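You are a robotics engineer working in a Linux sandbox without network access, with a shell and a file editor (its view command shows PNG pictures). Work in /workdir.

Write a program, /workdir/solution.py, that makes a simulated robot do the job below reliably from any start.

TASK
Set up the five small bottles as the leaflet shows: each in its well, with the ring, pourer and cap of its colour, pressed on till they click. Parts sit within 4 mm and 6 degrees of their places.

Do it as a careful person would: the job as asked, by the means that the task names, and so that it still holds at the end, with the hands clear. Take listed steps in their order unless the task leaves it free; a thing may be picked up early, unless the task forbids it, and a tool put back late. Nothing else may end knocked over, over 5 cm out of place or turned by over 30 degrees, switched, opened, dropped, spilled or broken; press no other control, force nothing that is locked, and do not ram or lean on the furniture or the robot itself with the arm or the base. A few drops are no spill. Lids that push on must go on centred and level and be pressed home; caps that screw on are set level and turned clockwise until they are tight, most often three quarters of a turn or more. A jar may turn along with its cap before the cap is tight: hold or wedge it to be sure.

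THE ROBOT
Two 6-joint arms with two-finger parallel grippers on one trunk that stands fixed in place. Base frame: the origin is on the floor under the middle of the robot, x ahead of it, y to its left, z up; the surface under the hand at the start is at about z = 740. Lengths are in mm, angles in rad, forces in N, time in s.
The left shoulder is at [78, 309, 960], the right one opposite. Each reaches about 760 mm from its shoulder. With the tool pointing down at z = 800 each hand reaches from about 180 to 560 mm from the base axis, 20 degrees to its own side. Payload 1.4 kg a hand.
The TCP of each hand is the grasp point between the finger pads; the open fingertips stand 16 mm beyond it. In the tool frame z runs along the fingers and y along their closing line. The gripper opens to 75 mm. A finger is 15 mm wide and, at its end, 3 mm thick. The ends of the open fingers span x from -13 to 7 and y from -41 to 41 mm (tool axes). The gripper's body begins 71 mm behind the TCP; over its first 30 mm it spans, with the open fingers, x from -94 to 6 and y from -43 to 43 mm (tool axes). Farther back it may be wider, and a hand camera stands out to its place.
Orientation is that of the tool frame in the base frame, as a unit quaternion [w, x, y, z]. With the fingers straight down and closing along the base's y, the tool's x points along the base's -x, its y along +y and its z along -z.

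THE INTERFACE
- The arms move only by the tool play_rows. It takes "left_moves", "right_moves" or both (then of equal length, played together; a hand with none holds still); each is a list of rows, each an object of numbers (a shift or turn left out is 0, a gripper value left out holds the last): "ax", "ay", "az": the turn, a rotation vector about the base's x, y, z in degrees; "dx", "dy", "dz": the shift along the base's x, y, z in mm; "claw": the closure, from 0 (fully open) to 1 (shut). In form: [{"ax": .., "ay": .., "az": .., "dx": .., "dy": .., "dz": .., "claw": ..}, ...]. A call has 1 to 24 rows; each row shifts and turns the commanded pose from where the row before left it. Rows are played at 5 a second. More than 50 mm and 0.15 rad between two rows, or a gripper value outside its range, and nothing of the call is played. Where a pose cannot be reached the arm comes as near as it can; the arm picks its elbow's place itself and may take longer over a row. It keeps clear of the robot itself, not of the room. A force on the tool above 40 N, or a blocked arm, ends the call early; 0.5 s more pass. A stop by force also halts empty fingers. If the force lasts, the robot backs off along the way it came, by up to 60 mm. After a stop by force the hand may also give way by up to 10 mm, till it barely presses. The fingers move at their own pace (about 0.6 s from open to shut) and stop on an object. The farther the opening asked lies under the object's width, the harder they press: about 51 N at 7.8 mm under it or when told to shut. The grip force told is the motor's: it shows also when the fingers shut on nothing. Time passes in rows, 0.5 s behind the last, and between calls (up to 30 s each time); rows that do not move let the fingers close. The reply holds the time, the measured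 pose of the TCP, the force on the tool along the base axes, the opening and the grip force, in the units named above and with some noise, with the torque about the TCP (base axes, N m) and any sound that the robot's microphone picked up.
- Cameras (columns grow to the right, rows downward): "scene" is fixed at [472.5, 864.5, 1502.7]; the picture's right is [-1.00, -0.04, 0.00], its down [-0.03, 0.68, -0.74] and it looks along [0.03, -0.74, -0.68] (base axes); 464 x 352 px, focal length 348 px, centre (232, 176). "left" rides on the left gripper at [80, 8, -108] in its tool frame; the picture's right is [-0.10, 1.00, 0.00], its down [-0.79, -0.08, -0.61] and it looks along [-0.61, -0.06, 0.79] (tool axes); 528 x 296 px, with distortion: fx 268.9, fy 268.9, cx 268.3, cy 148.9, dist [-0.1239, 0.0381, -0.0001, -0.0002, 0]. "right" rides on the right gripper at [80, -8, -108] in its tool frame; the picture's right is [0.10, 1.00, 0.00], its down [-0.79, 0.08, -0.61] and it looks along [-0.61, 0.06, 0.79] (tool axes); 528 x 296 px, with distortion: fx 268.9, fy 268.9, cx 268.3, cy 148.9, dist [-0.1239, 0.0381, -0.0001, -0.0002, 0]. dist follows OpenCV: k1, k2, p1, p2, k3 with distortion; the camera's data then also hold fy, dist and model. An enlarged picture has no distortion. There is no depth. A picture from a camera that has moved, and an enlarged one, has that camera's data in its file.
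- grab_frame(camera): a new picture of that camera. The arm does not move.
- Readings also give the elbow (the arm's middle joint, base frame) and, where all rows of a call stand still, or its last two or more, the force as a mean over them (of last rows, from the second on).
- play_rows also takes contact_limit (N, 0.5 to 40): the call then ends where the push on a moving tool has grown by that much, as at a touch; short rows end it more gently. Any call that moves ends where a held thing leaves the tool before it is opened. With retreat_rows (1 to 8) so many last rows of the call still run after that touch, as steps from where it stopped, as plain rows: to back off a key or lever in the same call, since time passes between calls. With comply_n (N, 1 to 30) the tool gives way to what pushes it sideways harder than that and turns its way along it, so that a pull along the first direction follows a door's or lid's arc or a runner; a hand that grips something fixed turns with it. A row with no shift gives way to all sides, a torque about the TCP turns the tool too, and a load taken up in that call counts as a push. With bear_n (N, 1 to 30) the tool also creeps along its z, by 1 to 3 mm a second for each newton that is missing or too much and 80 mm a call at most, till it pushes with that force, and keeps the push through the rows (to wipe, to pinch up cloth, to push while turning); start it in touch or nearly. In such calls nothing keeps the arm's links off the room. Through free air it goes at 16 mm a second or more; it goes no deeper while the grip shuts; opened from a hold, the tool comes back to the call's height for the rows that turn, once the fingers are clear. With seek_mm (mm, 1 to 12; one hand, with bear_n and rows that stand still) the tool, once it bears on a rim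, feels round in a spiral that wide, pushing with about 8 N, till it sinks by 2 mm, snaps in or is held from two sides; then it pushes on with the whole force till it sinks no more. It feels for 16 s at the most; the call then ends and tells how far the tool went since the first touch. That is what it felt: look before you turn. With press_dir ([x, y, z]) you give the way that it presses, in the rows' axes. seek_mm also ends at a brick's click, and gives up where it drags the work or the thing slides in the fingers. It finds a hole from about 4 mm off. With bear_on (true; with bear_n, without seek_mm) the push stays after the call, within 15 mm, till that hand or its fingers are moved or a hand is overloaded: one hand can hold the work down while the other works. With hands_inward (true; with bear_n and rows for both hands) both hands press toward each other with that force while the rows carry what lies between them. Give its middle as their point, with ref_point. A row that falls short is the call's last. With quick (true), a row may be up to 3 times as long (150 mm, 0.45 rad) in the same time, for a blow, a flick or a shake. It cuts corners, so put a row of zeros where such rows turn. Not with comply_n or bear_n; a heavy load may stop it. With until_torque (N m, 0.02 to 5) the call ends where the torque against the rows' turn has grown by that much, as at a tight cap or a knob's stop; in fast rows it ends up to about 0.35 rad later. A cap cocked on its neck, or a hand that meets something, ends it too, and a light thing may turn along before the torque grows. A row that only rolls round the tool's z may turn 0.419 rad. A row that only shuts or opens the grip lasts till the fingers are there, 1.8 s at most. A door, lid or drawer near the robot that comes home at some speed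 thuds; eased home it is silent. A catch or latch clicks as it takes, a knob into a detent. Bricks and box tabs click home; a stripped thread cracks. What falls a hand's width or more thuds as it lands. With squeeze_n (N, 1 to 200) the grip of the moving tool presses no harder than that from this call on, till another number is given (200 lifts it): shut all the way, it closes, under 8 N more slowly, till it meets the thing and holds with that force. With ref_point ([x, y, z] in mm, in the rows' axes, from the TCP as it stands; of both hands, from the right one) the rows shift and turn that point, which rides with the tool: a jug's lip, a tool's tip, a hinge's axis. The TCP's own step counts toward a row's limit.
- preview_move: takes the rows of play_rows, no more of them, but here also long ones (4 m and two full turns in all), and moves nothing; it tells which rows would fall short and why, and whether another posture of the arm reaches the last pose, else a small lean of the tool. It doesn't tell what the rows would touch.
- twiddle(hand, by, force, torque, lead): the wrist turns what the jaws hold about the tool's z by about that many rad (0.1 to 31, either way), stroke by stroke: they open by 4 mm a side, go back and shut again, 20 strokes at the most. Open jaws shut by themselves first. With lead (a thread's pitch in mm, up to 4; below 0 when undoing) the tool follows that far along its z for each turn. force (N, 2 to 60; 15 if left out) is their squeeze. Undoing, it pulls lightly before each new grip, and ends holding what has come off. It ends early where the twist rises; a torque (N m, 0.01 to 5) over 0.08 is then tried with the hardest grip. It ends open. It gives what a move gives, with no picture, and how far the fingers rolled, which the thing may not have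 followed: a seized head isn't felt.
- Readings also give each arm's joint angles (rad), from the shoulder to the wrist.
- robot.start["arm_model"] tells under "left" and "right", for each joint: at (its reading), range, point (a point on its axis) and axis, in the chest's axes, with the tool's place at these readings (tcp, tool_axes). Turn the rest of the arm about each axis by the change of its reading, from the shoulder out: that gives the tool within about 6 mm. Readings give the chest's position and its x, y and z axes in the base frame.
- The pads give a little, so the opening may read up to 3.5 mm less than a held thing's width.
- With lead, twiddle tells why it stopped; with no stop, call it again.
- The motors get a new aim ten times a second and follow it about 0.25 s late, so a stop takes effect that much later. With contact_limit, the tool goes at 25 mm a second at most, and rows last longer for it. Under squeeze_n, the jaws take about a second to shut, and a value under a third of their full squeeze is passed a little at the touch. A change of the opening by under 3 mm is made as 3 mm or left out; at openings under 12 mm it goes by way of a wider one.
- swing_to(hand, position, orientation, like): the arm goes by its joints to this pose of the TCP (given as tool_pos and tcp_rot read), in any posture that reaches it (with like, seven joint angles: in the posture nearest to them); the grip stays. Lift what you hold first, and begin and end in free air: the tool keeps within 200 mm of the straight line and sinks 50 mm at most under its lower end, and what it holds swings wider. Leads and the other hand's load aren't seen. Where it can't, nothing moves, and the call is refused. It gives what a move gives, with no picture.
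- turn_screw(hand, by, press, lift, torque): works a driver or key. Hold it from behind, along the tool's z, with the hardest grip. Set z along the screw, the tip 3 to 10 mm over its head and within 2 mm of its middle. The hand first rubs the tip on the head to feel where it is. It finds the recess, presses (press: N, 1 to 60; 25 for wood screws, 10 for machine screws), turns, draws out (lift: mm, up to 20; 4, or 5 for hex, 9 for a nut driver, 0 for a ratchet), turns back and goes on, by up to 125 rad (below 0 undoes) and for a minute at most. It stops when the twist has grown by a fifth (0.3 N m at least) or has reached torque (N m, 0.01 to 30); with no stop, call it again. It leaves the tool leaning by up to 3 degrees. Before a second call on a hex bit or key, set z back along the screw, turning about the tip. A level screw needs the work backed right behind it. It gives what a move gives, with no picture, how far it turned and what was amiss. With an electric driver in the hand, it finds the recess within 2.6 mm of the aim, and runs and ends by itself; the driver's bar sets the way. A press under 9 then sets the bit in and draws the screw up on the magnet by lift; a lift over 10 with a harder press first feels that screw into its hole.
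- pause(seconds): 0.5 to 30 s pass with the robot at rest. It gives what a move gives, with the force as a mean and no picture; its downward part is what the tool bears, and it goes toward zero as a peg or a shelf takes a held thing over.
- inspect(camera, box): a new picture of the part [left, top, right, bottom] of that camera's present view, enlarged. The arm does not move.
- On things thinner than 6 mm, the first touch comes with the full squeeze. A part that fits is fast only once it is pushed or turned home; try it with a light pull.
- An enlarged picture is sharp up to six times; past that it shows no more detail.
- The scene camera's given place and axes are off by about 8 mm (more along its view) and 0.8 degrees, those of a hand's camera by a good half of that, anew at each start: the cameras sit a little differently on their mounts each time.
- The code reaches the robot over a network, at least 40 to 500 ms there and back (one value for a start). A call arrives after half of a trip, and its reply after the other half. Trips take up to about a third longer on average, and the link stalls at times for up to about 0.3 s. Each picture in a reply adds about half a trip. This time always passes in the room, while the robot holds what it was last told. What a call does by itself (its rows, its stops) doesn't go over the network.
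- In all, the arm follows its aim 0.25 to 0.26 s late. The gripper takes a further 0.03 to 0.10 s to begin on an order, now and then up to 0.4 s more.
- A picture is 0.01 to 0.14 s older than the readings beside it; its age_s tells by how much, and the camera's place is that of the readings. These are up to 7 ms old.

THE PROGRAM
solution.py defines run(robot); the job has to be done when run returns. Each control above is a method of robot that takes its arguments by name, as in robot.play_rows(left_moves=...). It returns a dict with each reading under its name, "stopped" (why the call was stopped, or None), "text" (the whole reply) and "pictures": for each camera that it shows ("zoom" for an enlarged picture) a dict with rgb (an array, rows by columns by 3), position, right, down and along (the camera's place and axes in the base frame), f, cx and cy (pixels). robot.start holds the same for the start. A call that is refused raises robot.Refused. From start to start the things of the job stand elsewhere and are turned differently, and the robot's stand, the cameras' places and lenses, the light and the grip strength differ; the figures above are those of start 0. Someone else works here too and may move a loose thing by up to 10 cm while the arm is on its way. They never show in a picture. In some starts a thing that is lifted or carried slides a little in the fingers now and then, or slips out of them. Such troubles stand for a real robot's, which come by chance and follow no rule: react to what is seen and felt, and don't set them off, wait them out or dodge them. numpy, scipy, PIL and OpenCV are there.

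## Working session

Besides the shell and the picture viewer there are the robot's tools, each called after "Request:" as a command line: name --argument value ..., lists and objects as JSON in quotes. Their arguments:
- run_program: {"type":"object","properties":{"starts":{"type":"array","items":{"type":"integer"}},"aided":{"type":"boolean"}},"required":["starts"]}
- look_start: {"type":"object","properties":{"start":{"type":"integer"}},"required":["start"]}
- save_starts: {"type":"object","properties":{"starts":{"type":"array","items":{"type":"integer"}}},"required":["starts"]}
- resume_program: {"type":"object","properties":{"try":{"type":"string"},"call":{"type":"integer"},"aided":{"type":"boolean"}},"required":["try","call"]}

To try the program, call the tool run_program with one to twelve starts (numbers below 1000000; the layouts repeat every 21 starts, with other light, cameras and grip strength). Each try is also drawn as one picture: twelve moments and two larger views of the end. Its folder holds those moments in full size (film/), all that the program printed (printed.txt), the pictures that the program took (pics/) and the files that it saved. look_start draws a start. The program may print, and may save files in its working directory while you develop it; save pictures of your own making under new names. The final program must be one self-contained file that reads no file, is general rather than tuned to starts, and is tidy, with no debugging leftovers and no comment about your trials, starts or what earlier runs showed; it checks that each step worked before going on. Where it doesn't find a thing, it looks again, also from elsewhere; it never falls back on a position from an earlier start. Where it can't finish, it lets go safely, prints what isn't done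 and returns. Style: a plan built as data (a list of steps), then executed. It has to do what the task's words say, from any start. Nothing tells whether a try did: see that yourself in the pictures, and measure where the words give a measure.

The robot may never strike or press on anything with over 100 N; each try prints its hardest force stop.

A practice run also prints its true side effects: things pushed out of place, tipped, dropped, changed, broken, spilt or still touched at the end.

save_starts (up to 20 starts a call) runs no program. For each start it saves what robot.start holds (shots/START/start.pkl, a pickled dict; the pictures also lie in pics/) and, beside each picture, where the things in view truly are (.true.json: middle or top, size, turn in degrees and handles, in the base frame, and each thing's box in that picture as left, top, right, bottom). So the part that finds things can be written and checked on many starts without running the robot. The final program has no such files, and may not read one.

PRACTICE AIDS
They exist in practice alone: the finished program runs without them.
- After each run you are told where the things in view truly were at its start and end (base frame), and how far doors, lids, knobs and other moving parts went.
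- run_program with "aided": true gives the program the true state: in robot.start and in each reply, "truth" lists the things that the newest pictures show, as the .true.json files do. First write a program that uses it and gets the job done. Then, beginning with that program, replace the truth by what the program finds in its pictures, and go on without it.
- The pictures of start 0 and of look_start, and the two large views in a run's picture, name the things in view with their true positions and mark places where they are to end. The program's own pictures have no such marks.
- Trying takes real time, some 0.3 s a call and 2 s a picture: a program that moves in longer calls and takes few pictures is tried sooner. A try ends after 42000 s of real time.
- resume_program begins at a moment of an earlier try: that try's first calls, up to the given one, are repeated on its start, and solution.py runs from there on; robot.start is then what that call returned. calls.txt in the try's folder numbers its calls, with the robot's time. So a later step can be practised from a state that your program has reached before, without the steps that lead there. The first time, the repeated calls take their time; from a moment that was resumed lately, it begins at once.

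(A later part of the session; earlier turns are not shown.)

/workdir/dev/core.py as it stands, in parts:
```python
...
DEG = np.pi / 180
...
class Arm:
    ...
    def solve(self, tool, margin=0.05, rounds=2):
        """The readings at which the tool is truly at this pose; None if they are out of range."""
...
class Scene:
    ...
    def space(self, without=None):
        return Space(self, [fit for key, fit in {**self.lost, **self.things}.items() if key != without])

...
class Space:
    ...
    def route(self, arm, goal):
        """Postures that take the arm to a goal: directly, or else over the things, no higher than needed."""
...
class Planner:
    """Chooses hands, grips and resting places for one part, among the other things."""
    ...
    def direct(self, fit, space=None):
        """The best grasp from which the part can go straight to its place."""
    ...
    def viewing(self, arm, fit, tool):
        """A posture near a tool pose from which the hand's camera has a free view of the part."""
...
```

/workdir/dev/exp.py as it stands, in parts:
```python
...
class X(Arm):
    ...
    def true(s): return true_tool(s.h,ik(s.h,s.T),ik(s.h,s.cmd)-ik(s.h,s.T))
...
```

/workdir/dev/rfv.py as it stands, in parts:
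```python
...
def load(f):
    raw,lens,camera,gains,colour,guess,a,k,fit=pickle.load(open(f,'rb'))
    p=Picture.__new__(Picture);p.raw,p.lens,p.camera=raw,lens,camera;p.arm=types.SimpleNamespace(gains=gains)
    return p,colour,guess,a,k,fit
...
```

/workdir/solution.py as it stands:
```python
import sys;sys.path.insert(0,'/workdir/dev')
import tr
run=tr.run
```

Request:
run_program --starts '[21,22,26,28,31,35]' --aided true

```text
start 21: the program ran to its end; ended at 1049 s after 819 calls; force stops 0; side effects: none; picture: runs/037_start21/film.png
truly, at the start (base frame, mm): small vodka bottle middle [493.0, -267.0, 817.0], turned 54.0 degrees; orange neck ring middle [729.0, 266.0, 748.0], turned 53.0 degrees; small schnapps bottle middle [478.0, 210.0, 817.0], turned 88.0 degrees; red neck ring middle [790.0, 394.0, 748.0], turned -34.0 degrees; small puree bottle middle [563.0, -225.0, 817.0], turned 180.0 degrees; purple neck ring middle [382.0, 52.0, 748.0], turned -104.0 degrees; small cordial bottle middle [584.0, 357.0, 817.0], turned 92.0 degrees; green neck ring middle [443.0, 374.0, 748.0], turned -179.0 degrees; small syrup bottle middle [551.0, 459.0, 817.0], turned -14.0 degrees; blue neck ring middle [436.0, 114.0, 748.0], turned -150.0 degrees; orange pourer middle [269.0, -133.0, 752.0], turned 102.0 degrees; orange dust cap middle [728.0, 338.0, 749.0], turned 66.0 degrees; red pourer middle [337.0, -302.0, 753.0], turned 111.0 degrees; red dust cap middle [490.0, 65.0, 749.0], turned 176.0 degrees; purple pourer middle [499.0, -152.0, 753.0], turned -172.0 degrees; purple dust cap middle [452.0, 491.0, 749.0], turned 74.0 degrees
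truly, at the end (base frame, mm): small vodka bottle middle [619.0, 220.0, 823.0], turned 85.0 degrees; orange neck ring middle [729.0, 266.0, 748.0], turned 53.0 degrees; small schnapps bottle middle [599.0, 153.0, 823.0], turned 85.0 degrees; red neck ring middle [811.0, 396.0, 748.0], turned -38.0 degrees; small puree bottle middle [581.0, 81.0, 823.0], turned -153.0 degrees; purple neck ring middle [580.0, 81.0, 880.0], turned -90.0 degrees; small cordial bottle middle [562.0, 13.0, 823.0], turned 55.0 degrees; green neck ring middle [562.0, 13.0, 880.0], turned 138.0 degrees; small syrup bottle middle [543.0, -56.0, 823.0], turned -68.0 degrees; blue neck ring middle [544.0, -56.0, 880.0], turned -170.0 degrees; orange pourer middle [269.0, -133.0, 752.0], turned 102.0 degrees; orange dust cap middle [728.0, 338.0, 749.0], turned 66.0 degrees; red pourer middle [337.0, -302.0, 753.0], turned 111.0 degrees; red dust cap middle [490.0, 65.0, 749.0], turned 176.0 degrees; purple pourer middle [581.0, 81.0, 911.0], turned 57.0 degrees; purple dust cap middle [581.0, 81.0, 932.0], turned 153.0 degrees
[311] the orange ring: the left arm did not arrive
[319] the orange ring: it lies differently now
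[319] the orange ring: no hand can take it
[335] the red ring: it lies differently now
[352] the red ring: it lies differently now
[352] the red ring: no hand can take it
[442] the orange ring: no hand can take it
[442] the red ring: no hand can take it
[442] the orange ring: no hand can take it
[442] the red ring: no hand can take it
[470] the purple pourer: it lies differently now
[594] the blue pourer: it lies differently now
[819] Not done: the orange ring, the red ring, the orange pourer, the red pourer, the orange cap, the red cap
calls 819 sim 1049 real 958 cpu 51

start 22: the program ran to its end; ended at 1508 s after 1142 calls; force stops 0; side effects: none; picture: runs/037_start22/film.png
truly, at the start (base frame, mm): small vodka bottle middle [486.0, -243.0, 817.0], turned -44.0 degrees; orange neck ring middle [455.0, 228.0, 748.0], turned 133.0 degrees; small schnapps bottle middle [440.0, 337.0, 817.0], turned 8.0 degrees; red neck ring middle [651.0, 580.0, 748.0], turned 92.0 degrees; small puree bottle middle [325.0, 62.0, 817.0], turned 103.0 degrees; purple neck ring middle [620.0, -113.0, 748.0], turned -10.0 degrees; small cordial bottle middle [500.0, 511.0, 817.0], turned 53.0 degrees; green neck ring middle [420.0, 450.0, 748.0], turned 138.0 degrees; small syrup bottle middle [771.0, 411.0, 817.0], turned -146.0 degrees; blue neck ring middle [478.0, 399.0, 748.0], turned 134.0 degrees; orange pourer middle [287.0, -41.0, 753.0], turned -149.0 degrees; orange dust cap middle [361.0, 187.0, 749.0], turned -58.0 degrees; red pourer middle [379.0, -268.0, 753.0], turned 45.0 degrees; red dust cap middle [556.0, 398.0, 749.0], turned -101.0 degrees; purple pourer middle [454.0, 41.0, 753.0], turned -113.0 degrees; purple dust cap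 middle [509.0, 261.0, 749.0], turned 140.0 degrees
truly, at the end (base frame, mm): small vodka bottle middle [618.0, 292.0, 823.0], turned 20.0 degrees; orange neck ring middle [617.0, 291.0, 880.0], turned 145.0 degrees; small schnapps bottle middle [599.0, 223.0, 823.0], turned -5.0 degrees; red neck ring middle [598.0, 223.0, 880.0], turned 61.0 degrees; small puree bottle middle [580.0, 153.0, 823.0], turned 128.0 degrees; purple neck ring middle [581.0, 152.0, 880.0], turned 27.0 degrees; small cordial bottle middle [562.0, 83.0, 823.0], turned 2.0 degrees; green neck ring middle [562.0, 82.0, 880.0], turned 91.0 degrees; small syrup bottle middle [543.0, 14.0, 823.0], turned 173.0 degrees; blue neck ring middle [543.0, 14.0, 880.0], turned 90.0 degrees; orange pourer middle [618.0, 292.0, 911.0], turned 124.0 degrees; orange dust cap middle [618.0, 292.0, 932.0], turned -179.0 degrees; red pourer middle [599.0, 223.0, 911.0], turned -117.0 degrees; red dust cap middle [599.0, 223.0, 932.0], turned 175.0 degrees; purple pourer middle [580.0, 153.0, 911.0], turned -173.0 degrees; purple dust cap middle [580.0, 153.0, 932.0], turned -173.0 degrees
[229] the purple bottle: it is not before the fingers
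[1142] All five bottles are set up.
calls 1142 sim 1508 real 1231 cpu 57

start 26: the program ran to its end; ended at 1640 s after 1159 calls; force stops 0; side effects: none; picture: runs/037_start26/film.png
truly, at the start (base frame, mm): small vodka bottle middle [527.0, -216.0, 817.0], turned 52.0 degrees; orange neck ring middle [392.0, 333.0, 748.0], turned -40.0 degrees; small schnapps bottle middle [400.0, 221.0, 817.0], turned 111.0 degrees; red neck ring middle [500.0, 427.0, 748.0], turned 136.0 degrees; small puree bottle middle [601.0, -100.0, 817.0], turned -75.0 degrees; purple neck ring middle [468.0, 316.0, 748.0], turned 56.0 degrees; small cordial bottle middle [463.0, 662.0, 817.0], turned -141.0 degrees; green neck ring middle [599.0, 454.0, 748.0], turned 141.0 degrees; small syrup bottle middle [702.0, 361.0, 817.0], turned 127.0 degrees; blue neck ring middle [422.0, 515.0, 748.0], turned -45.0 degrees; orange pourer middle [468.0, -166.0, 753.0], turned -10.0 degrees; orange dust cap middle [649.0, 289.0, 749.0], turned -113.0 degrees; red pourer middle [383.0, -238.0, 752.0], turned 111.0 degrees; red dust cap middle [311.0, 243.0, 749.0], turned -7.0 degrees; purple pourer middle [306.0, 72.0, 752.0], turned -175.0 degrees; purple dust cap middle [275.0, 99.0, 749.0], turned 39.0 degrees
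truly, at the end (base frame, mm): small vodka bottle middle [582.0, 328.0, 823.0], turned 105.0 degrees; orange neck ring middle [581.0, 328.0, 880.0], turned -45.0 degrees; small schnapps bottle middle [564.0, 258.0, 823.0], turned 120.0 degrees; red neck ring middle [564.0, 258.0, 880.0], turned 115.0 degrees; small puree bottle middle [545.0, 189.0, 823.0], turned -52.0 degrees; purple neck ring middle [546.0, 188.0, 880.0], turned 41.0 degrees; small cordial bottle middle [526.0, 119.0, 823.0], turned 155.0 degrees; green neck ring middle [527.0, 119.0, 880.0], turned 104.0 degrees; small syrup bottle middle [508.0, 50.0, 823.0], turned 92.0 degrees; blue neck ring middle [509.0, 49.0, 880.0], turned -106.0 degrees; orange pourer middle [582.0, 328.0, 911.0], turned 136.0 degrees; orange dust cap middle [582.0, 328.0, 932.0], turned 164.0 degrees; red pourer middle [564.0, 258.0, 911.0], turned -129.0 degrees; red dust cap middle [564.0, 258.0, 932.0], turned 172.0 degrees; purple pourer middle [545.0, 189.0, 911.0], turned 156.0 degrees; purple dust cap middle [545.0, 189.0, 932.0], turned 167.0 degrees
[362] the blue bottle did not go in; lining it up again
[1159] All five bottles are set up.
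calls 1159 sim 1640 real 1343 cpu 55

start 28: the program ran to its end; ended at 1544 s after 1124 calls; force stops 0; side effects: none; picture: runs/037_start28/film.png
truly, at the start (base frame, mm): small vodka bottle middle [326.0, -298.0, 817.0], turned -44.0 degrees; orange neck ring middle [366.0, 106.0, 748.0], turned -3.0 degrees; small schnapps bottle middle [581.0, 584.0, 817.0], turned 47.0 degrees; red neck ring middle [464.0, 630.0, 748.0], turned 107.0 degrees; small puree bottle middle [568.0, -210.0, 817.0], turned -123.0 degrees; purple neck ring middle [279.0, 128.0, 748.0], turned -116.0 degrees; small cordial bottle middle [355.0, 315.0, 817.0], turned 102.0 degrees; green neck ring middle [397.0, 382.0, 748.0], turned -152.0 degrees; small syrup bottle middle [687.0, 418.0, 817.0], turned 103.0 degrees; blue neck ring middle [525.0, -95.0, 748.0], turned -72.0 degrees; orange pourer middle [461.0, -134.0, 752.0], turned -39.0 degrees; orange dust cap middle [590.0, 418.0, 749.0], turned -12.0 degrees; red pourer middle [402.0, -235.0, 753.0], turned 25.0 degrees; red dust cap middle [428.0, 272.0, 749.0], turned -179.0 degrees; purple pourer middle [228.0, -91.0, 753.0], turned 43.0 degrees; purple dust cap middle [309.0, 206.0, 749.0], turned 119.0 degrees
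truly, at the end (base frame, mm): small vodka bottle middle [547.0, 292.0, 823.0], turned 7.0 degrees; orange neck ring middle [548.0, 292.0, 880.0], turned 29.0 degrees; small schnapps bottle middle [528.0, 222.0, 823.0], turned 8.0 degrees; red neck ring middle [529.0, 223.0, 880.0], turned 60.0 degrees; small puree bottle middle [510.0, 152.0, 823.0], turned -89.0 degrees; purple neck ring middle [511.0, 152.0, 880.0], turned -81.0 degrees; small cordial bottle middle [491.0, 85.0, 823.0], turned 74.0 degrees; green neck ring middle [491.0, 84.0, 880.0], turned 150.0 degrees; small syrup bottle middle [472.0, 15.0, 823.0], turned 57.0 degrees; blue neck ring middle [473.0, 16.0, 880.0], turned -60.0 degrees; orange pourer middle [547.0, 292.0, 911.0], turned -143.0 degrees; orange dust cap middle [547.0, 292.0, 932.0], turned 156.0 degrees; red pourer middle [528.0, 222.0, 911.0], turned -155.0 degrees; red dust cap middle [528.0, 222.0, 932.0], turned 148.0 degrees; purple pourer middle [510.0, 152.0, 911.0], turned -145.0 degrees; purple dust cap middle [510.0, 152.0, 932.0], turned 176.0 degrees
[1124] All five bottles are set up.
calls 1124 sim 1544 real 1303 cpu 56

start 31: the program ran to its end; ended at 1736 s after 1232 calls; force stops 0; side effects: none; picture: runs/037_start31/film.png
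truly, at the start (base frame, mm): small vodka bottle middle [384.0, -113.0, 817.0], turned -104.0 degrees; orange neck ring middle [300.0, 249.0, 748.0], turned 154.0 degrees; small schnapps bottle middle [678.0, 533.0, 817.0], turned 84.0 degrees; red neck ring middle [449.0, 682.0, 748.0], turned -54.0 degrees; small puree bottle middle [438.0, -36.0, 817.0], turned -96.0 degrees; purple neck ring middle [374.0, 295.0, 748.0], turned 175.0 degrees; small cordial bottle middle [536.0, 640.0, 817.0], turned 168.0 degrees; green neck ring middle [357.0, 216.0, 748.0], turned -132.0 degrees; small syrup bottle middle [429.0, 417.0, 817.0], turned 56.0 degrees; blue neck ring middle [325.0, 380.0, 748.0], turned 35.0 degrees; orange pourer middle [230.0, 44.0, 753.0], turned -113.0 degrees; orange dust cap middle [400.0, 541.0, 749.0], turned -95.0 degrees; red pourer middle [535.0, -6.0, 752.0], turned -41.0 degrees; red dust cap middle [612.0, 436.0, 749.0], turned 118.0 degrees; purple pourer middle [511.0, 289.0, 776.0], turned 77.0 degrees; purple dust cap middle [598.0, 339.0, 749.0], turned -121.0 degrees
truly, at the end (base frame, mm): small vodka bottle middle [547.0, 363.0, 823.0], turned -40.0 degrees; orange neck ring middle [548.0, 364.0, 880.0], turned -157.0 degrees; small schnapps bottle middle [528.0, 293.0, 823.0], turned 65.0 degrees; red neck ring middle [527.0, 293.0, 880.0], turned -101.0 degrees; small puree bottle middle [510.0, 224.0, 823.0], turned -63.0 degrees; purple neck ring middle [510.0, 224.0, 880.0], turned 168.0 degrees; small cordial bottle middle [491.0, 156.0, 823.0], turned 115.0 degrees; green neck ring middle [492.0, 156.0, 880.0], turned -134.0 degrees; small syrup bottle middle [472.0, 86.0, 823.0], turned 11.0 degrees; blue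 neck ring middle [473.0, 85.0, 880.0], turned -39.0 degrees; orange pourer middle [547.0, 363.0, 911.0], turned 177.0 degrees; orange dust cap middle [547.0, 363.0, 932.0], turned -151.0 degrees; red pourer middle [528.0, 293.0, 911.0], turned -110.0 degrees; red dust cap middle [528.0, 293.0, 932.0], turned -161.0 degrees; purple pourer middle [510.0, 224.0, 911.0], turned 94.0 degrees; purple dust cap middle [510.0, 224.0, 932.0], turned -171.0 degrees
[183] the purple cap: the fingers did not close on it as they should
[1135] the blue cap: the fingers did not close on it as they should
[1140] the blue cap: the left arm did not arrive
[1232] All five bottles are set up.
calls 1232 sim 1736 real 1417 cpu 62

start 35: the program ran to its end; ended at 1563 s after 1083 calls; force stops 0; side effects: none; picture: runs/037_start35/film.png
truly, at the start (base frame, mm): small vodka bottle middle [472.0, -245.0, 817.0], turned -64.0 degrees; orange neck ring middle [434.0, 390.0, 748.0], turned -24.0 degrees; small schnapps bottle middle [437.0, 557.0, 817.0], turned -16.0 degrees; red neck ring middle [465.0, 470.0, 748.0], turned 87.0 degrees; small puree bottle middle [564.0, -321.0, 817.0], turned 41.0 degrees; purple neck ring middle [382.0, 106.0, 748.0], turned 7.0 degrees; small cordial bottle middle [567.0, 410.0, 817.0], turned 26.0 degrees; green neck ring middle [648.0, 273.0, 748.0], turned -152.0 degrees; small syrup bottle middle [532.0, 318.0, 817.0], turned 76.0 degrees; blue neck ring middle [420.0, 169.0, 748.0], turned -18.0 degrees; orange pourer middle [502.0, 95.0, 776.0], turned -27.0 degrees; orange dust cap middle [392.0, 297.0, 749.0], turned -128.0 degrees; red pourer middle [391.0, -309.0, 753.0], turned -167.0 degrees; red dust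 cap middle [476.0, -156.0, 749.0], turned -104.0 degrees; purple pourer middle [288.0, 6.0, 752.0], turned 86.0 degrees; purple dust cap middle [362.0, 235.0, 749.0], turned -129.0 degrees
truly, at the end (base frame, mm): small vodka bottle middle [548.0, 222.0, 823.0], turned -21.0 degrees; orange neck ring middle [548.0, 222.0, 880.0], turned -45.0 degrees; small schnapps bottle middle [529.0, 153.0, 823.0], turned -67.0 degrees; red neck ring middle [528.0, 153.0, 880.0], turned 46.0 degrees; small puree bottle middle [509.0, 81.0, 823.0], turned 84.0 degrees; purple neck ring middle [509.0, 80.0, 880.0], turned 12.0 degrees; small cordial bottle middle [491.0, 14.0, 823.0], turned -20.0 degrees; green neck ring middle [492.0, 14.0, 880.0], turned 176.0 degrees; small syrup bottle middle [473.0, -56.0, 823.0], turned 33.0 degrees; blue neck ring middle [472.0, -56.0, 880.0], turned -40.0 degrees; orange pourer middle [548.0, 222.0, 911.0], turned -54.0 degrees; orange dust cap middle [548.0, 222.0, 932.0], turned -179.0 degrees; red pourer middle [529.0, 153.0, 911.0], turned -107.0 degrees; red dust cap middle [529.0, 153.0, 932.0], turned -137.0 degrees; purple pourer middle [509.0, 81.0, 911.0], turned -34.0 degrees; purple dust cap middle [509.0, 81.0, 932.0], turned 136.0 degrees
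[274] the purple bottle did not go in; lining it up again
[765] the blue pourer did not go in; lining it up again
[770] the blue pourer: the right arm cannot go straight there
[1083] All five bottles are set up.
calls 1083 sim 1562 real 1288 cpu 53
```

```bash
cd /workdir; awk '$1>=300 && $1<=353' runs/037_start21/trace.txt | cut -c1-170; echo; awk '$1>=170 && $1<=200 || $1>=1120 && $1<=1160' runs/037_start31/trace.txt | cut -c1-170; echo;  awk '$1>=745 && $1<=785' runs/037_start35/trace.txt | cut -c1-170; echo; awk '$1>=220 && $1<=240' runs/037_start22/trace.txt | cut -c1-170
```

```text
 301   342  hover [ 0.8 -0.7 29.8] lean 8.3 
 305   352  lowered True [-1.7  3.2 -1.2]
 310   358     refind bottle d [ 1.8 -0.4 -0.4] tilt 0.2 mis 0.11 cov 167
 310   358  inspect left bottle [554.5 -54.7 745.1] ax [  0   0 100] mis 0.11 cov 167 off [ 0.3  2.6 -0.4]
 310   358 ===== fit ('ring', 'orange') real 379
 310   358 pick ('ring', 'orange') left 48 c2.2 gap55 
 311   361 !! the orange ring: the left arm did not arrive
 314   365 pick ('ring', 'orange') left 48 c2.2 gap55 
 317   367  measure ring [733.4 247.7 740. ] ax [  0   0 100] mis 0.10 cov 114 was [737.5 266.7 740. ]
 319   369  measure ring [733.4 247.8 740. ] ax [  0   0 100] mis 0.15 cov 112 was [733.4 247.7 740. ]
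 319   369 !! the orange ring: it lies differently now
 319   369 drag
 319   369 !! the orange ring: no hand can take it
 319   369 ===== fit ('ring', 'red') real 387
 319   369 drag
 322   376  measure ring [798.7 395.4 740. ] ax [  0   0 100] mis 0.05 cov 125 was [799.1 393.7 740. ]
 330   394 pick ('ring', 'red') left 48 c1.6 gap55 
 333   399  measure ring [809.  392.2 740. ] ax [  0   0 100] mis 0.07 cov 97 was [721.2 385.4 740. ]
 335   400  measure ring [808.7 392.2 740. ] ax [  0   0 100] mis 0.04 cov 112 was [809.  392.2 740. ]
 335   400 !! the red ring: it lies differently now
 335   400 drag
 338   405  measure ring [809.9 384.2 740. ] ax [  0   0 100] mis 0.06 cov 127 was [808.7 392.2 740. ]
 340   407  measure ring [809.9 384.5 740. ] ax [  0   0 100] mis 0.05 cov 128 was [809.9 384.2 740. ]
 347   424 pick ('ring', 'red') left 48 c2.1 gap55 
 350   429  measure ring [818.4 393.9 740. ] ax [  0   0 100] mis 0.06 cov 89 was [733.9 403.5 740. ]
 352   431  measure ring [817.8 393.9 740. ] ax [  0   0 100] mis 0.03 cov 109 was [818.4 393.9 740. ]
 352   431 !! the red ring: it lies differently now
 352   431 drag
 352   431 !! the red ring: no hand can take it
 352   431 ===== fit ('ring', 'purple') real 429
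 352   431 pick ('ring', 'purple') left 40 c0.9 gap55 

 170   203  last look
 171   203     refind cap d [-0.9 -2.2 -0.8] tilt 0.5 mis 0.02 cov 46
 180   217  reached err [  6.5  -2.  -21.2] turn 1.3
 183   222 !! the purple cap: the fingers did not close on it as they should
 183   222 pick ('cap', 'purple') left 0e c4.3 gap49 relay
 186   225     refind cap d [-0.2  0.4 -0.9] tilt 0.1 mis 0.35 cov 53
 186   225  measure cap [602.2 354.6 749.3] ax [-51 -86  -3] mis 0.35 cov 53 was [602.4 354.1 749.3]
 189   229  last look
 190   229     refind cap d [-0.6 -2.7 -0.6] tilt 0.9 mis 0.03 cov 46
 193   233  reached err [-0.7  0.1 -0.4] turn 0.3
 195   237  picked gap 30.3 cap [ 1.6 15.5 11.7] ax [   0 -100    0] mis 1.00 cov 0
 195   237 put_down
1120  1582  measure cap [234.2 174.3 749.3] ax [-39 -92  -3] mis 0.08 cov 102 was [233.6 173.6 749.3]
1122  1586  last look
1123  1586     refind cap d [-0.5 -0.5  1.9] tilt 0.4 mis 0.02 cov 57
1132  1599  reached err [ -2.8  -2.6 -12.9] turn 0.5
1135  1604 !! the blue cap: the fingers did not close on it as they should
1135  1604 pick ('cap', 'blue') left 0e c1.2 gap49 relay
1138  1610  measure cap [232.2 172.9 749.3] ax [-39 -92  -3] mis 0.04 cov 93 was [234.2 174.3 749.3]
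1140  1613 !! the blue cap: the left arm did not arrive
1143  1617 pick ('cap', 'blue') left 0e c1.2 gap49 relay
1146  1621  measure cap [231.7 172.2 749.3] ax [-39 -92  -3] mis 0.03 cov 89 was [232.2 172.9 749.3]
1148  1624  last look
1149  1624     refind cap d [-0.2 -0.1  1.4] tilt 0.0 mis 0.02 cov 85
1158  1634  reached err [ 3.1 -1.8  1. ] turn 0.9
1160  1637  picked gap 30.3 cap [-3.8 14.5  8.3] ax [   0 -100    0] mis 1.00 cov 0
1160  1637 put_down

 746  1056  reached err [ 0.2 -1.4 -3.3] turn 0.7
 748  1058     refind pourer d [ 3.3 -2.7 -0.2] tilt 1.8 mis 0.03 cov 90
 749  1060  picked gap 20.6 pourer [16.7  0.8 11.5] ax [-100   -3    1] mis 0.03 cov 90
 749  1060 put_in
 752  1067     refind ring d [ 0.3 -4.8  3.6] tilt 0.6 mis 0.21 cov 68
 752  1067     refind pourer d [ 0.2  0.  -0.4] tilt 0.7 mis 0.02 cov 103
 752  1067  sight [ 0.3 -4.8  0. ] held pourer [17.1  0.8 11.6] ax [-100   -2    0] mis 0.02 cov 103
 755  1070     refind ring d [-0.  -0.2  3.9] tilt 0.9 mis 0.22 cov 69
 755  1070     refind pourer d [0.1 0.1 0.2] tilt 0.2 mis 0.02 cov 103
 755  1070  sight [-0.  -0.2  0. ] held pourer [17.   0.9 11.8] ax [-100   -2    0] mis 0.02 cov 103
 759  1076     refind ring d [-0.2  1.1  4.1] tilt 0.5 mis 0.14 cov 64
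 759  1076     refind pourer d [ 0.  -0.1  0.1] tilt 0.1 mis 0.16 cov 85
 759  1076  sight [-0.2  1.1  0. ] held pourer [16.9  0.8 11.8] ax [-100   -2    0] mis 0.16 cov 85
 760  1076  hover [ 1.3  0.2 28.2] lean 0.5 
 765  1085  lowered False [2.1 1.5 6.1]
 765  1085 !! the blue pourer did not go in; lining it up again
 770  1092     refind ring d [-0.9 -5.3  3.6] tilt 0.6 mis 0.19 cov 68
 770  1092     refind pourer d [-0.1 -0.3 -0.2] tilt 0.6 mis 0.03 cov 103
 770  1092  sight [-0.9 -5.3  0. ] held pourer [17.1  0.5 11.7] ax [-100   -2    1] mis 0.03 cov 103
 770  1092 !! the blue pourer: the right arm cannot go straight there
 771  1094 put_down
 774  1100     refind pourer d [0.6 0.6 0.4] tilt 0.3 mis 0.03 cov 101
 779  1108  left at pourer [ 355.  -290.   755.8] ax [ 94  11 -31] mis 1.00 cov 0
 779  1108 pick ('pourer', 'blue') right 81 c0.0 gap40 
 782  1112  measure pourer [ 355.3 -289.   755.8] ax [ 95  11 -31] mis 0.11 cov 125 was [ 355.  -290.   755.8]
 784  1115  last look
 785  1115     refind pourer d [-0.3  0.4  2.1] tilt 1.0 mis 0.05 cov 131

 222   232     refind bottle d [ 1.6 -0.4  0.3] tilt 0.1 mis 0.40 cov 167
 222   232  inspect left bottle [601.5 224.9 745.8] ax [  0   0 100] mis 0.40 cov 167 off [-1.1 -0.8  0.3]
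 222   232 ===== fit ('bottle', 'purple') real 257
 222   232 pick ('bottle', 'purple') left 50 c0.0 gap42 
 225   236  measure bottle [326.7  62.9 740. ] ax [  0   0 100] mis 0.16 cov 207 was [327.8  64.9 740. ]
 228   239  last look
 229   239     refind bottle d [0.4 1.2 0.2] tilt 0.1 mis 0.46 cov 29
 229   239 !! the purple bottle: it is not before the fingers
 229   239 pick ('bottle', 'purple') left 50 c0.0 gap42 
 232   242  measure bottle [328.   63.9 740. ] ax [  0   0 100] mis 0.14 cov 218 was [326.7  62.9 740. ]
 235   245  last look
 236   245     refind bottle d [-1.1  0.1  0.5] tilt 0.2 mis 0.53 cov 35
 238   249  reached err [ 0.9 -0.2  0.5] turn 0.4
 240   250     refind bottle d [0.2 0.7 0.5] tilt 0.3 mis 0.39 cov 53
```

```bash
cd /workdir; grep "measure\|inspect\|true rel" runs/037_start21/trace.txt | cut -c1-150 | head -40; cat > /tmp/a.py <<'E'
import sys;sys.path.insert(0,'/workdir/dev')
from core import *
import pickle,glob
np.set_printoptions(precision=1,suppress=True,linewidth=200)
for s in (21,22,26,28,31,35):
    n,w,plan=pickle.load(open(sorted(glob.glob(f'/workdir/runs/037_start{s}/ck_*'))[0],'rb'))
    for a in w.arms:
        b=a.build.numbers;print(s,a.name[0],'zeros',b[:6]/DEG,'give',(b[6:10]/DEG*1e3).round(2).tolist(),'base',b[10:13],b[13:16]/DEG,'mount',b[16:19],b[19:]/DEG)
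n,w,plan=pickle.load(open('/workdir/runs/037_start21/ck_0310.pkl','rb'))
k=('ring','orange');P=Planner(w.scene,k);h=P.direct(w.scene.things[k]);q=P.viewing(h.arm,w.scene.things[k],h.tool);print(q/DEG,h.arm.solve(h.tool)/DEG,h.arm.q/DEG)
print(w.scene.space().route(h.arm,q)[::4]/DEG)
E
python3 /tmp/a.py; grep -h -o "'tilt': [0-9]*" /dev/null; python3 - <<'E'
import json,glob,collections
c=collections.Counter()
for f in glob.glob('/workdir/shots/*/pics/*scene*.true.json'):
    for t in json.load(open(f))['things']:
        if 'ring' in t['name']: c[t.get('tilt')]+=1
print(c)
E
```

```text
 155   146  measure bottle [ 501.6 -268.2  740. ] ax [  0   0 100] mis 0.03 cov 227 was [ 502.2 -266.8  740. ]
 186   188  inspect left bottle [627.6 220.2 745.4] ax [  0   0 100] mis 0.04 cov 220 off [-1.1 -0.6 -0.1]
 189   192  measure bottle [485.9 208.9 740. ] ax [  0   0 100] mis 0.13 cov 218 was [487.  209.7 740. ]
 213   224  inspect left bottle [606.9 149.3 745.3] ax [ -1   0 100] mis 0.11 cov 227 off [-3.2 -1.9 -0.2]
 217   232  measure bottle [ 571.6 -223.6  740. ] ax [  0   0 100] mis 0.27 cov 171 was [ 572.5 -225.   740. ]
 244   266  inspect right bottle [588.2  82.4 746.2] ax [  0   0 100] mis 0.26 cov 193 off [-3.3  0.7  0.7]
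 248   275  measure bottle [591.6 355.2 740. ] ax [  0   0 100] mis 0.08 cov 216 was [592.3 356.5 740. ]
 275   312  inspect left bottle [571.4  14.2 745.5] ax [  0   0 100] mis 0.09 cov 187 off [-1.4  2.1  0. ]
 278   316  measure bottle [558.2 459.1 740. ] ax [  0   0 100] mis 0.13 cov 208 was [558.6 458.4 740. ]
 310   358  inspect left bottle [554.5 -54.7 745.1] ax [  0   0 100] mis 0.11 cov 167 off [ 0.3  2.6 -0.4]
 317   367  measure ring [733.4 247.7 740. ] ax [  0   0 100] mis 0.10 cov 114 was [737.5 266.7 740. ]
 319   369  measure ring [733.4 247.8 740. ] ax [  0   0 100] mis 0.15 cov 112 was [733.4 247.7 740. ]
 322   376  measure ring [798.7 395.4 740. ] ax [  0   0 100] mis 0.05 cov 125 was [799.1 393.7 740. ]
 333   399  measure ring [809.  392.2 740. ] ax [  0   0 100] mis 0.07 cov 97 was [721.2 385.4 740. ]
 335   400  measure ring [808.7 392.2 740. ] ax [  0   0 100] mis 0.04 cov 112 was [809.  392.2 740. ]
 338   405  measure ring [809.9 384.2 740. ] ax [  0   0 100] mis 0.06 cov 127 was [808.7 392.2 740. ]
 340   407  measure ring [809.9 384.5 740. ] ax [  0   0 100] mis 0.05 cov 128 was [809.9 384.2 740. ]
 350   429  measure ring [818.4 393.9 740. ] ax [  0   0 100] mis 0.06 cov 89 was [733.9 403.5 740. ]
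 352   431  measure ring [817.8 393.9 740. ] ax [  0   0 100] mis 0.03 cov 109 was [818.4 393.9 740. ]
 355   437  measure ring [390.1  50.5 740. ] ax [  0   0 100] mis 0.17 cov 96 was [391.9  51.5 740. ]
 369   453  hover [-0.7  0.7 37.8] lean 8.8 true rel [-3.   0.   1.2] est [-1.8  1.2  0. ]
 381   469  inspect left ring [590.8  83.5 871.5] ax [  0   1 100] mis 0.29 cov 64 off [2.6 1.3 0. ]
 384   473  measure ring [449.9 374.  740. ] ax [  0   0 100] mis 0.04 cov 111 was [451.7 373.2 740. ]
 398   490  hover [-1.1 -0.1 36. ] lean 9.2 true rel [-3. -1.  1.] est [-2.1  0.6  0. ]
 410   506  inspect left ring [569.6  12.1 872.1] ax [ -1   1 100] mis 0.15 cov 76 off [-1.7 -2.1  0.6]
 415   518  measure ring [445.3 113.2 740. ] ax [  0   0 100] mis 0.04 cov 119 was [445.5 113.5 740. ]
 430   534  hover [-0.5 -0.9 37.1] lean 9.1 true rel [-3.   1.  -0.1] est [-1.6 -1.4  0. ]
 442   551  inspect right ring [552.7 -56.7 872.9] ax [  2   1 100] mis 0.27 cov 91 off [-1.7 -2.1  1.4]
 445   557  measure pourer [ 498.6 -154.1  755.8] ax [ 92  25 -31] mis 0.04 cov 100 was [ 499.6 -154.3  755.8]
 468   584  measure pourer [ 438.9 -294.9  755.8] ax [ 62 -72 -31] mis 0.06 cov 128 was [ 445.  -290.   755.8]
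 470   585  measure pourer [ 438.9 -295.2  755.8] ax [ 62 -72 -31] mis 0.06 cov 128 was [ 438.9 -294.9  755.8]
 473   588  measure pourer [ 438.9 -293.   755.8] ax [ 63 -72 -31] mis 0.07 cov 130 was [ 438.9 -295.2  755.8]
 495   613  hover [ 0.3 -0.2 28.1] lean 0.7 true rel [-1.  -1.   0.4] est [ 0.2 -0.3  0. ]
 507   635  inspect left pourer [589.2  79.5 900.8] ax [ -1   0 100] mis 0.34 cov 45 off [ 1.1 -2.8  1.3]
 522   660  measure pourer [360.9 -58.1 755.8] ax [ 74  60 -31] mis 0.07 cov 125 was [361.7 -56.4 755.8]
 544   693  measure pourer [453.1 171.1 755.8] ax [-11 -94 -31] mis 0.04 cov 131 was [445.  175.  755.8]
 546   694  measure pourer [453.1 171.  755.8] ax [-11 -94 -31] mis 0.05 cov 131 was [453.1 171.1 755.8]
 563   714  hover [ 0.4  0.  28.8] lean 1.1 true rel [-1.   0.   0.7] est [0.3 0.1 0. ]
 573   729  inspect left pourer [572.4  14.5 901. ] ax [  0   0 100] mis 0.38 cov 43 off [1.2 0.3 1.5]
 592   759  measure pourer [ 609.8 -144.8  755.8] ax [-29 -90 -31] mis 0.12 cov 129 was [ 599.3 -140.2  755.8]
21 l zeros [-0.  -0.2  0.8 -3.4  1.2  1. ] give [0.06, 0.01, 0.34, 0.54] base [-0.9 -3.3  2.2] [-0.2 -0.8 -0. ] mount [-2.8 -0.7 11.5] [-0.4  0.1  0.1]
21 r zeros [-0.2 -0.6  0.7 -3.  -0.8 -4.7] give [0.07, 0.04, 0.37, 0.52] base [0.9 3.3 1.3] [ 0.3 -0.7 -0. ] mount [ 0.  -0.3  1.2] [ 0.2  0.2 -0. ]
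22 l zeros [-0.2  0.   0.1 -1.3 -0.1 -0.3] give [0.05, 0.02, 0.26, 0.86] base [-2.3  1.6 -0.2] [-0.1 -0.8 -0. ] mount [ 2.5 -2.9 -1.6] [-0.6 -0.5  0.1]
22 r zeros [-0.6 -0.2  0.4 -0.5 -2.7  3.2] give [0.04, 0.01, 0.39, 0.58] base [ 2.3 -1.6  0.7] [-0.1 -0.7 -0.1] mount [-3.4 -1.2  8.4] [-0.2 -0.1 -0.1]
26 l zeros [-0.1 -0.   0.8 -1.1 -0.6 -0.7] give [0.07, 0.02, 0.28, 0.91] base [-0.5  0.1 -0.4] [-0.1 -1.2 -0. ] mount [ 4.5 -0.6 -2.5] [ 0.1 -0.2  0.1]
26 r zeros [-0.3  0.3  0.2 -0.  -1.1  0.1] give [0.06, 0.04, 0.14, 0.62] base [ 0.5 -0.1 -0.5] [ 0.  -1.2 -0.1] mount [4.6 3.8 1.9] [ 0.2  0.  -0.2]
28 l zeros [-0.5 -0.1 -0.2  0.4 -1.4 -4. ] give [0.08, 0.02, 0.23, 0.93] base [ 4.6  0.4 -1.9] [-0.1 -0.8  0.2] mount [-0.1 -2.2  0.1] [0.1 0.  0.1]
28 r zeros [ 0.4  0.1 -0.4 -2.4 -0.4  3.2] give [0.05, 0.0, 0.37, 0.99] base [-4.6 -0.4 -1. ] [ 0.3 -0.5  0.2] mount [1.6 3.6 1.3] [ 0.1 -0.4  0. ]
31 l zeros [-0.   0.5 -0.3  1.3  0.1  0.5] give [0.03, 0.01, 0.32, 1.37] base [ 1.7 -0.4 -2.2] [-0.1 -0.8  0. ] mount [ 2.3 -1.4 -1.2] [-0.1 -0.  -0. ]
31 r zeros [ 0.2 -0.4  1.1 -1.3  0.2  0.9] give [0.07, 0.02, -0.02, 0.71] base [-1.7  0.4  0.5] [ 0.2 -1.3  0.1] mount [1.8 0.  1.8] [ 0.3 -0.2 -0. ]
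35 l zeros [ 0.2 -0.5  0.6  1.4  2.1  3.1] give [0.05, -0.03, 0.37, 0.78] base [-0.7 -2.3 -1.2] [-0.1 -0.3 -0.1] mount [  8.1   0.2 -14. ] [0.1 0.1 0.1]
35 r zeros [-0.   0.4  0.6  0.7 -0.3 -4.5] give [0.05, 0.02, 0.06, 0.87] base [0.7 2.3 0.1] [-0.1 -1.4 -0. ] mount [-0.   1.5 -0.3] [ 0.2 -0.4 -0.2]
[ -4.3  75.1  26.5  47.   66.1 -31.2] [ -0.1  83.1  29.6  22.9  75.7 -13.3] [35.2 25.4 99.3 15.7 88.4 -1.5]
[[ 35.2  24.8  98.1  17.4  88.4  -1.5]
 [ 35.2  22.9  93.1  24.4  88.4  -1.5]
 [ 31.6  25.9  85.8  29.4  86.4  -4.2]
 [ 26.8  30.6  77.9  33.6  83.7  -7.8]
 [ 22.   35.3  70.1  37.8  81.  -11.4]
 [ 17.2  39.9  62.2  42.   78.3 -15. ]
 [ 12.5  44.6  54.3  46.2  75.6 -18.6]
 [  7.7  49.3  46.4  50.4  72.9 -22.2]
 [  2.9  53.9  38.5  54.6  70.2 -25.8]
 [ -1.9  58.6  30.6  58.8  67.5 -29.4]
 [ -4.3  64.5  26.7  57.3  66.1 -31.2]
 [ -4.3  71.5  26.7  50.3  66.1 -31.2]]
Counter({0: 100})
```

```bash
cd /workdir && ls && wc -l src/*.py && cat build.py
```

```text
build.py
dev
pics
runs
shots
solution.py
src
start0
   118 src/a_geometry.py
   303 src/b_arm.py
   489 src/c_vision.py
   285 src/d_scene.py
   418 src/e_planning.py
   413 src/f_skills.py
    58 src/g_job.py
  2084 total
import glob,sys
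src='\n\n'.join(open(f).read() for f in sorted(glob.glob('/workdir/src/*.py')))
open('/workdir/dev/core.py','w').write(src)
if 'final' in sys.argv: open('/workdir/solution.py','w').write(src)
```

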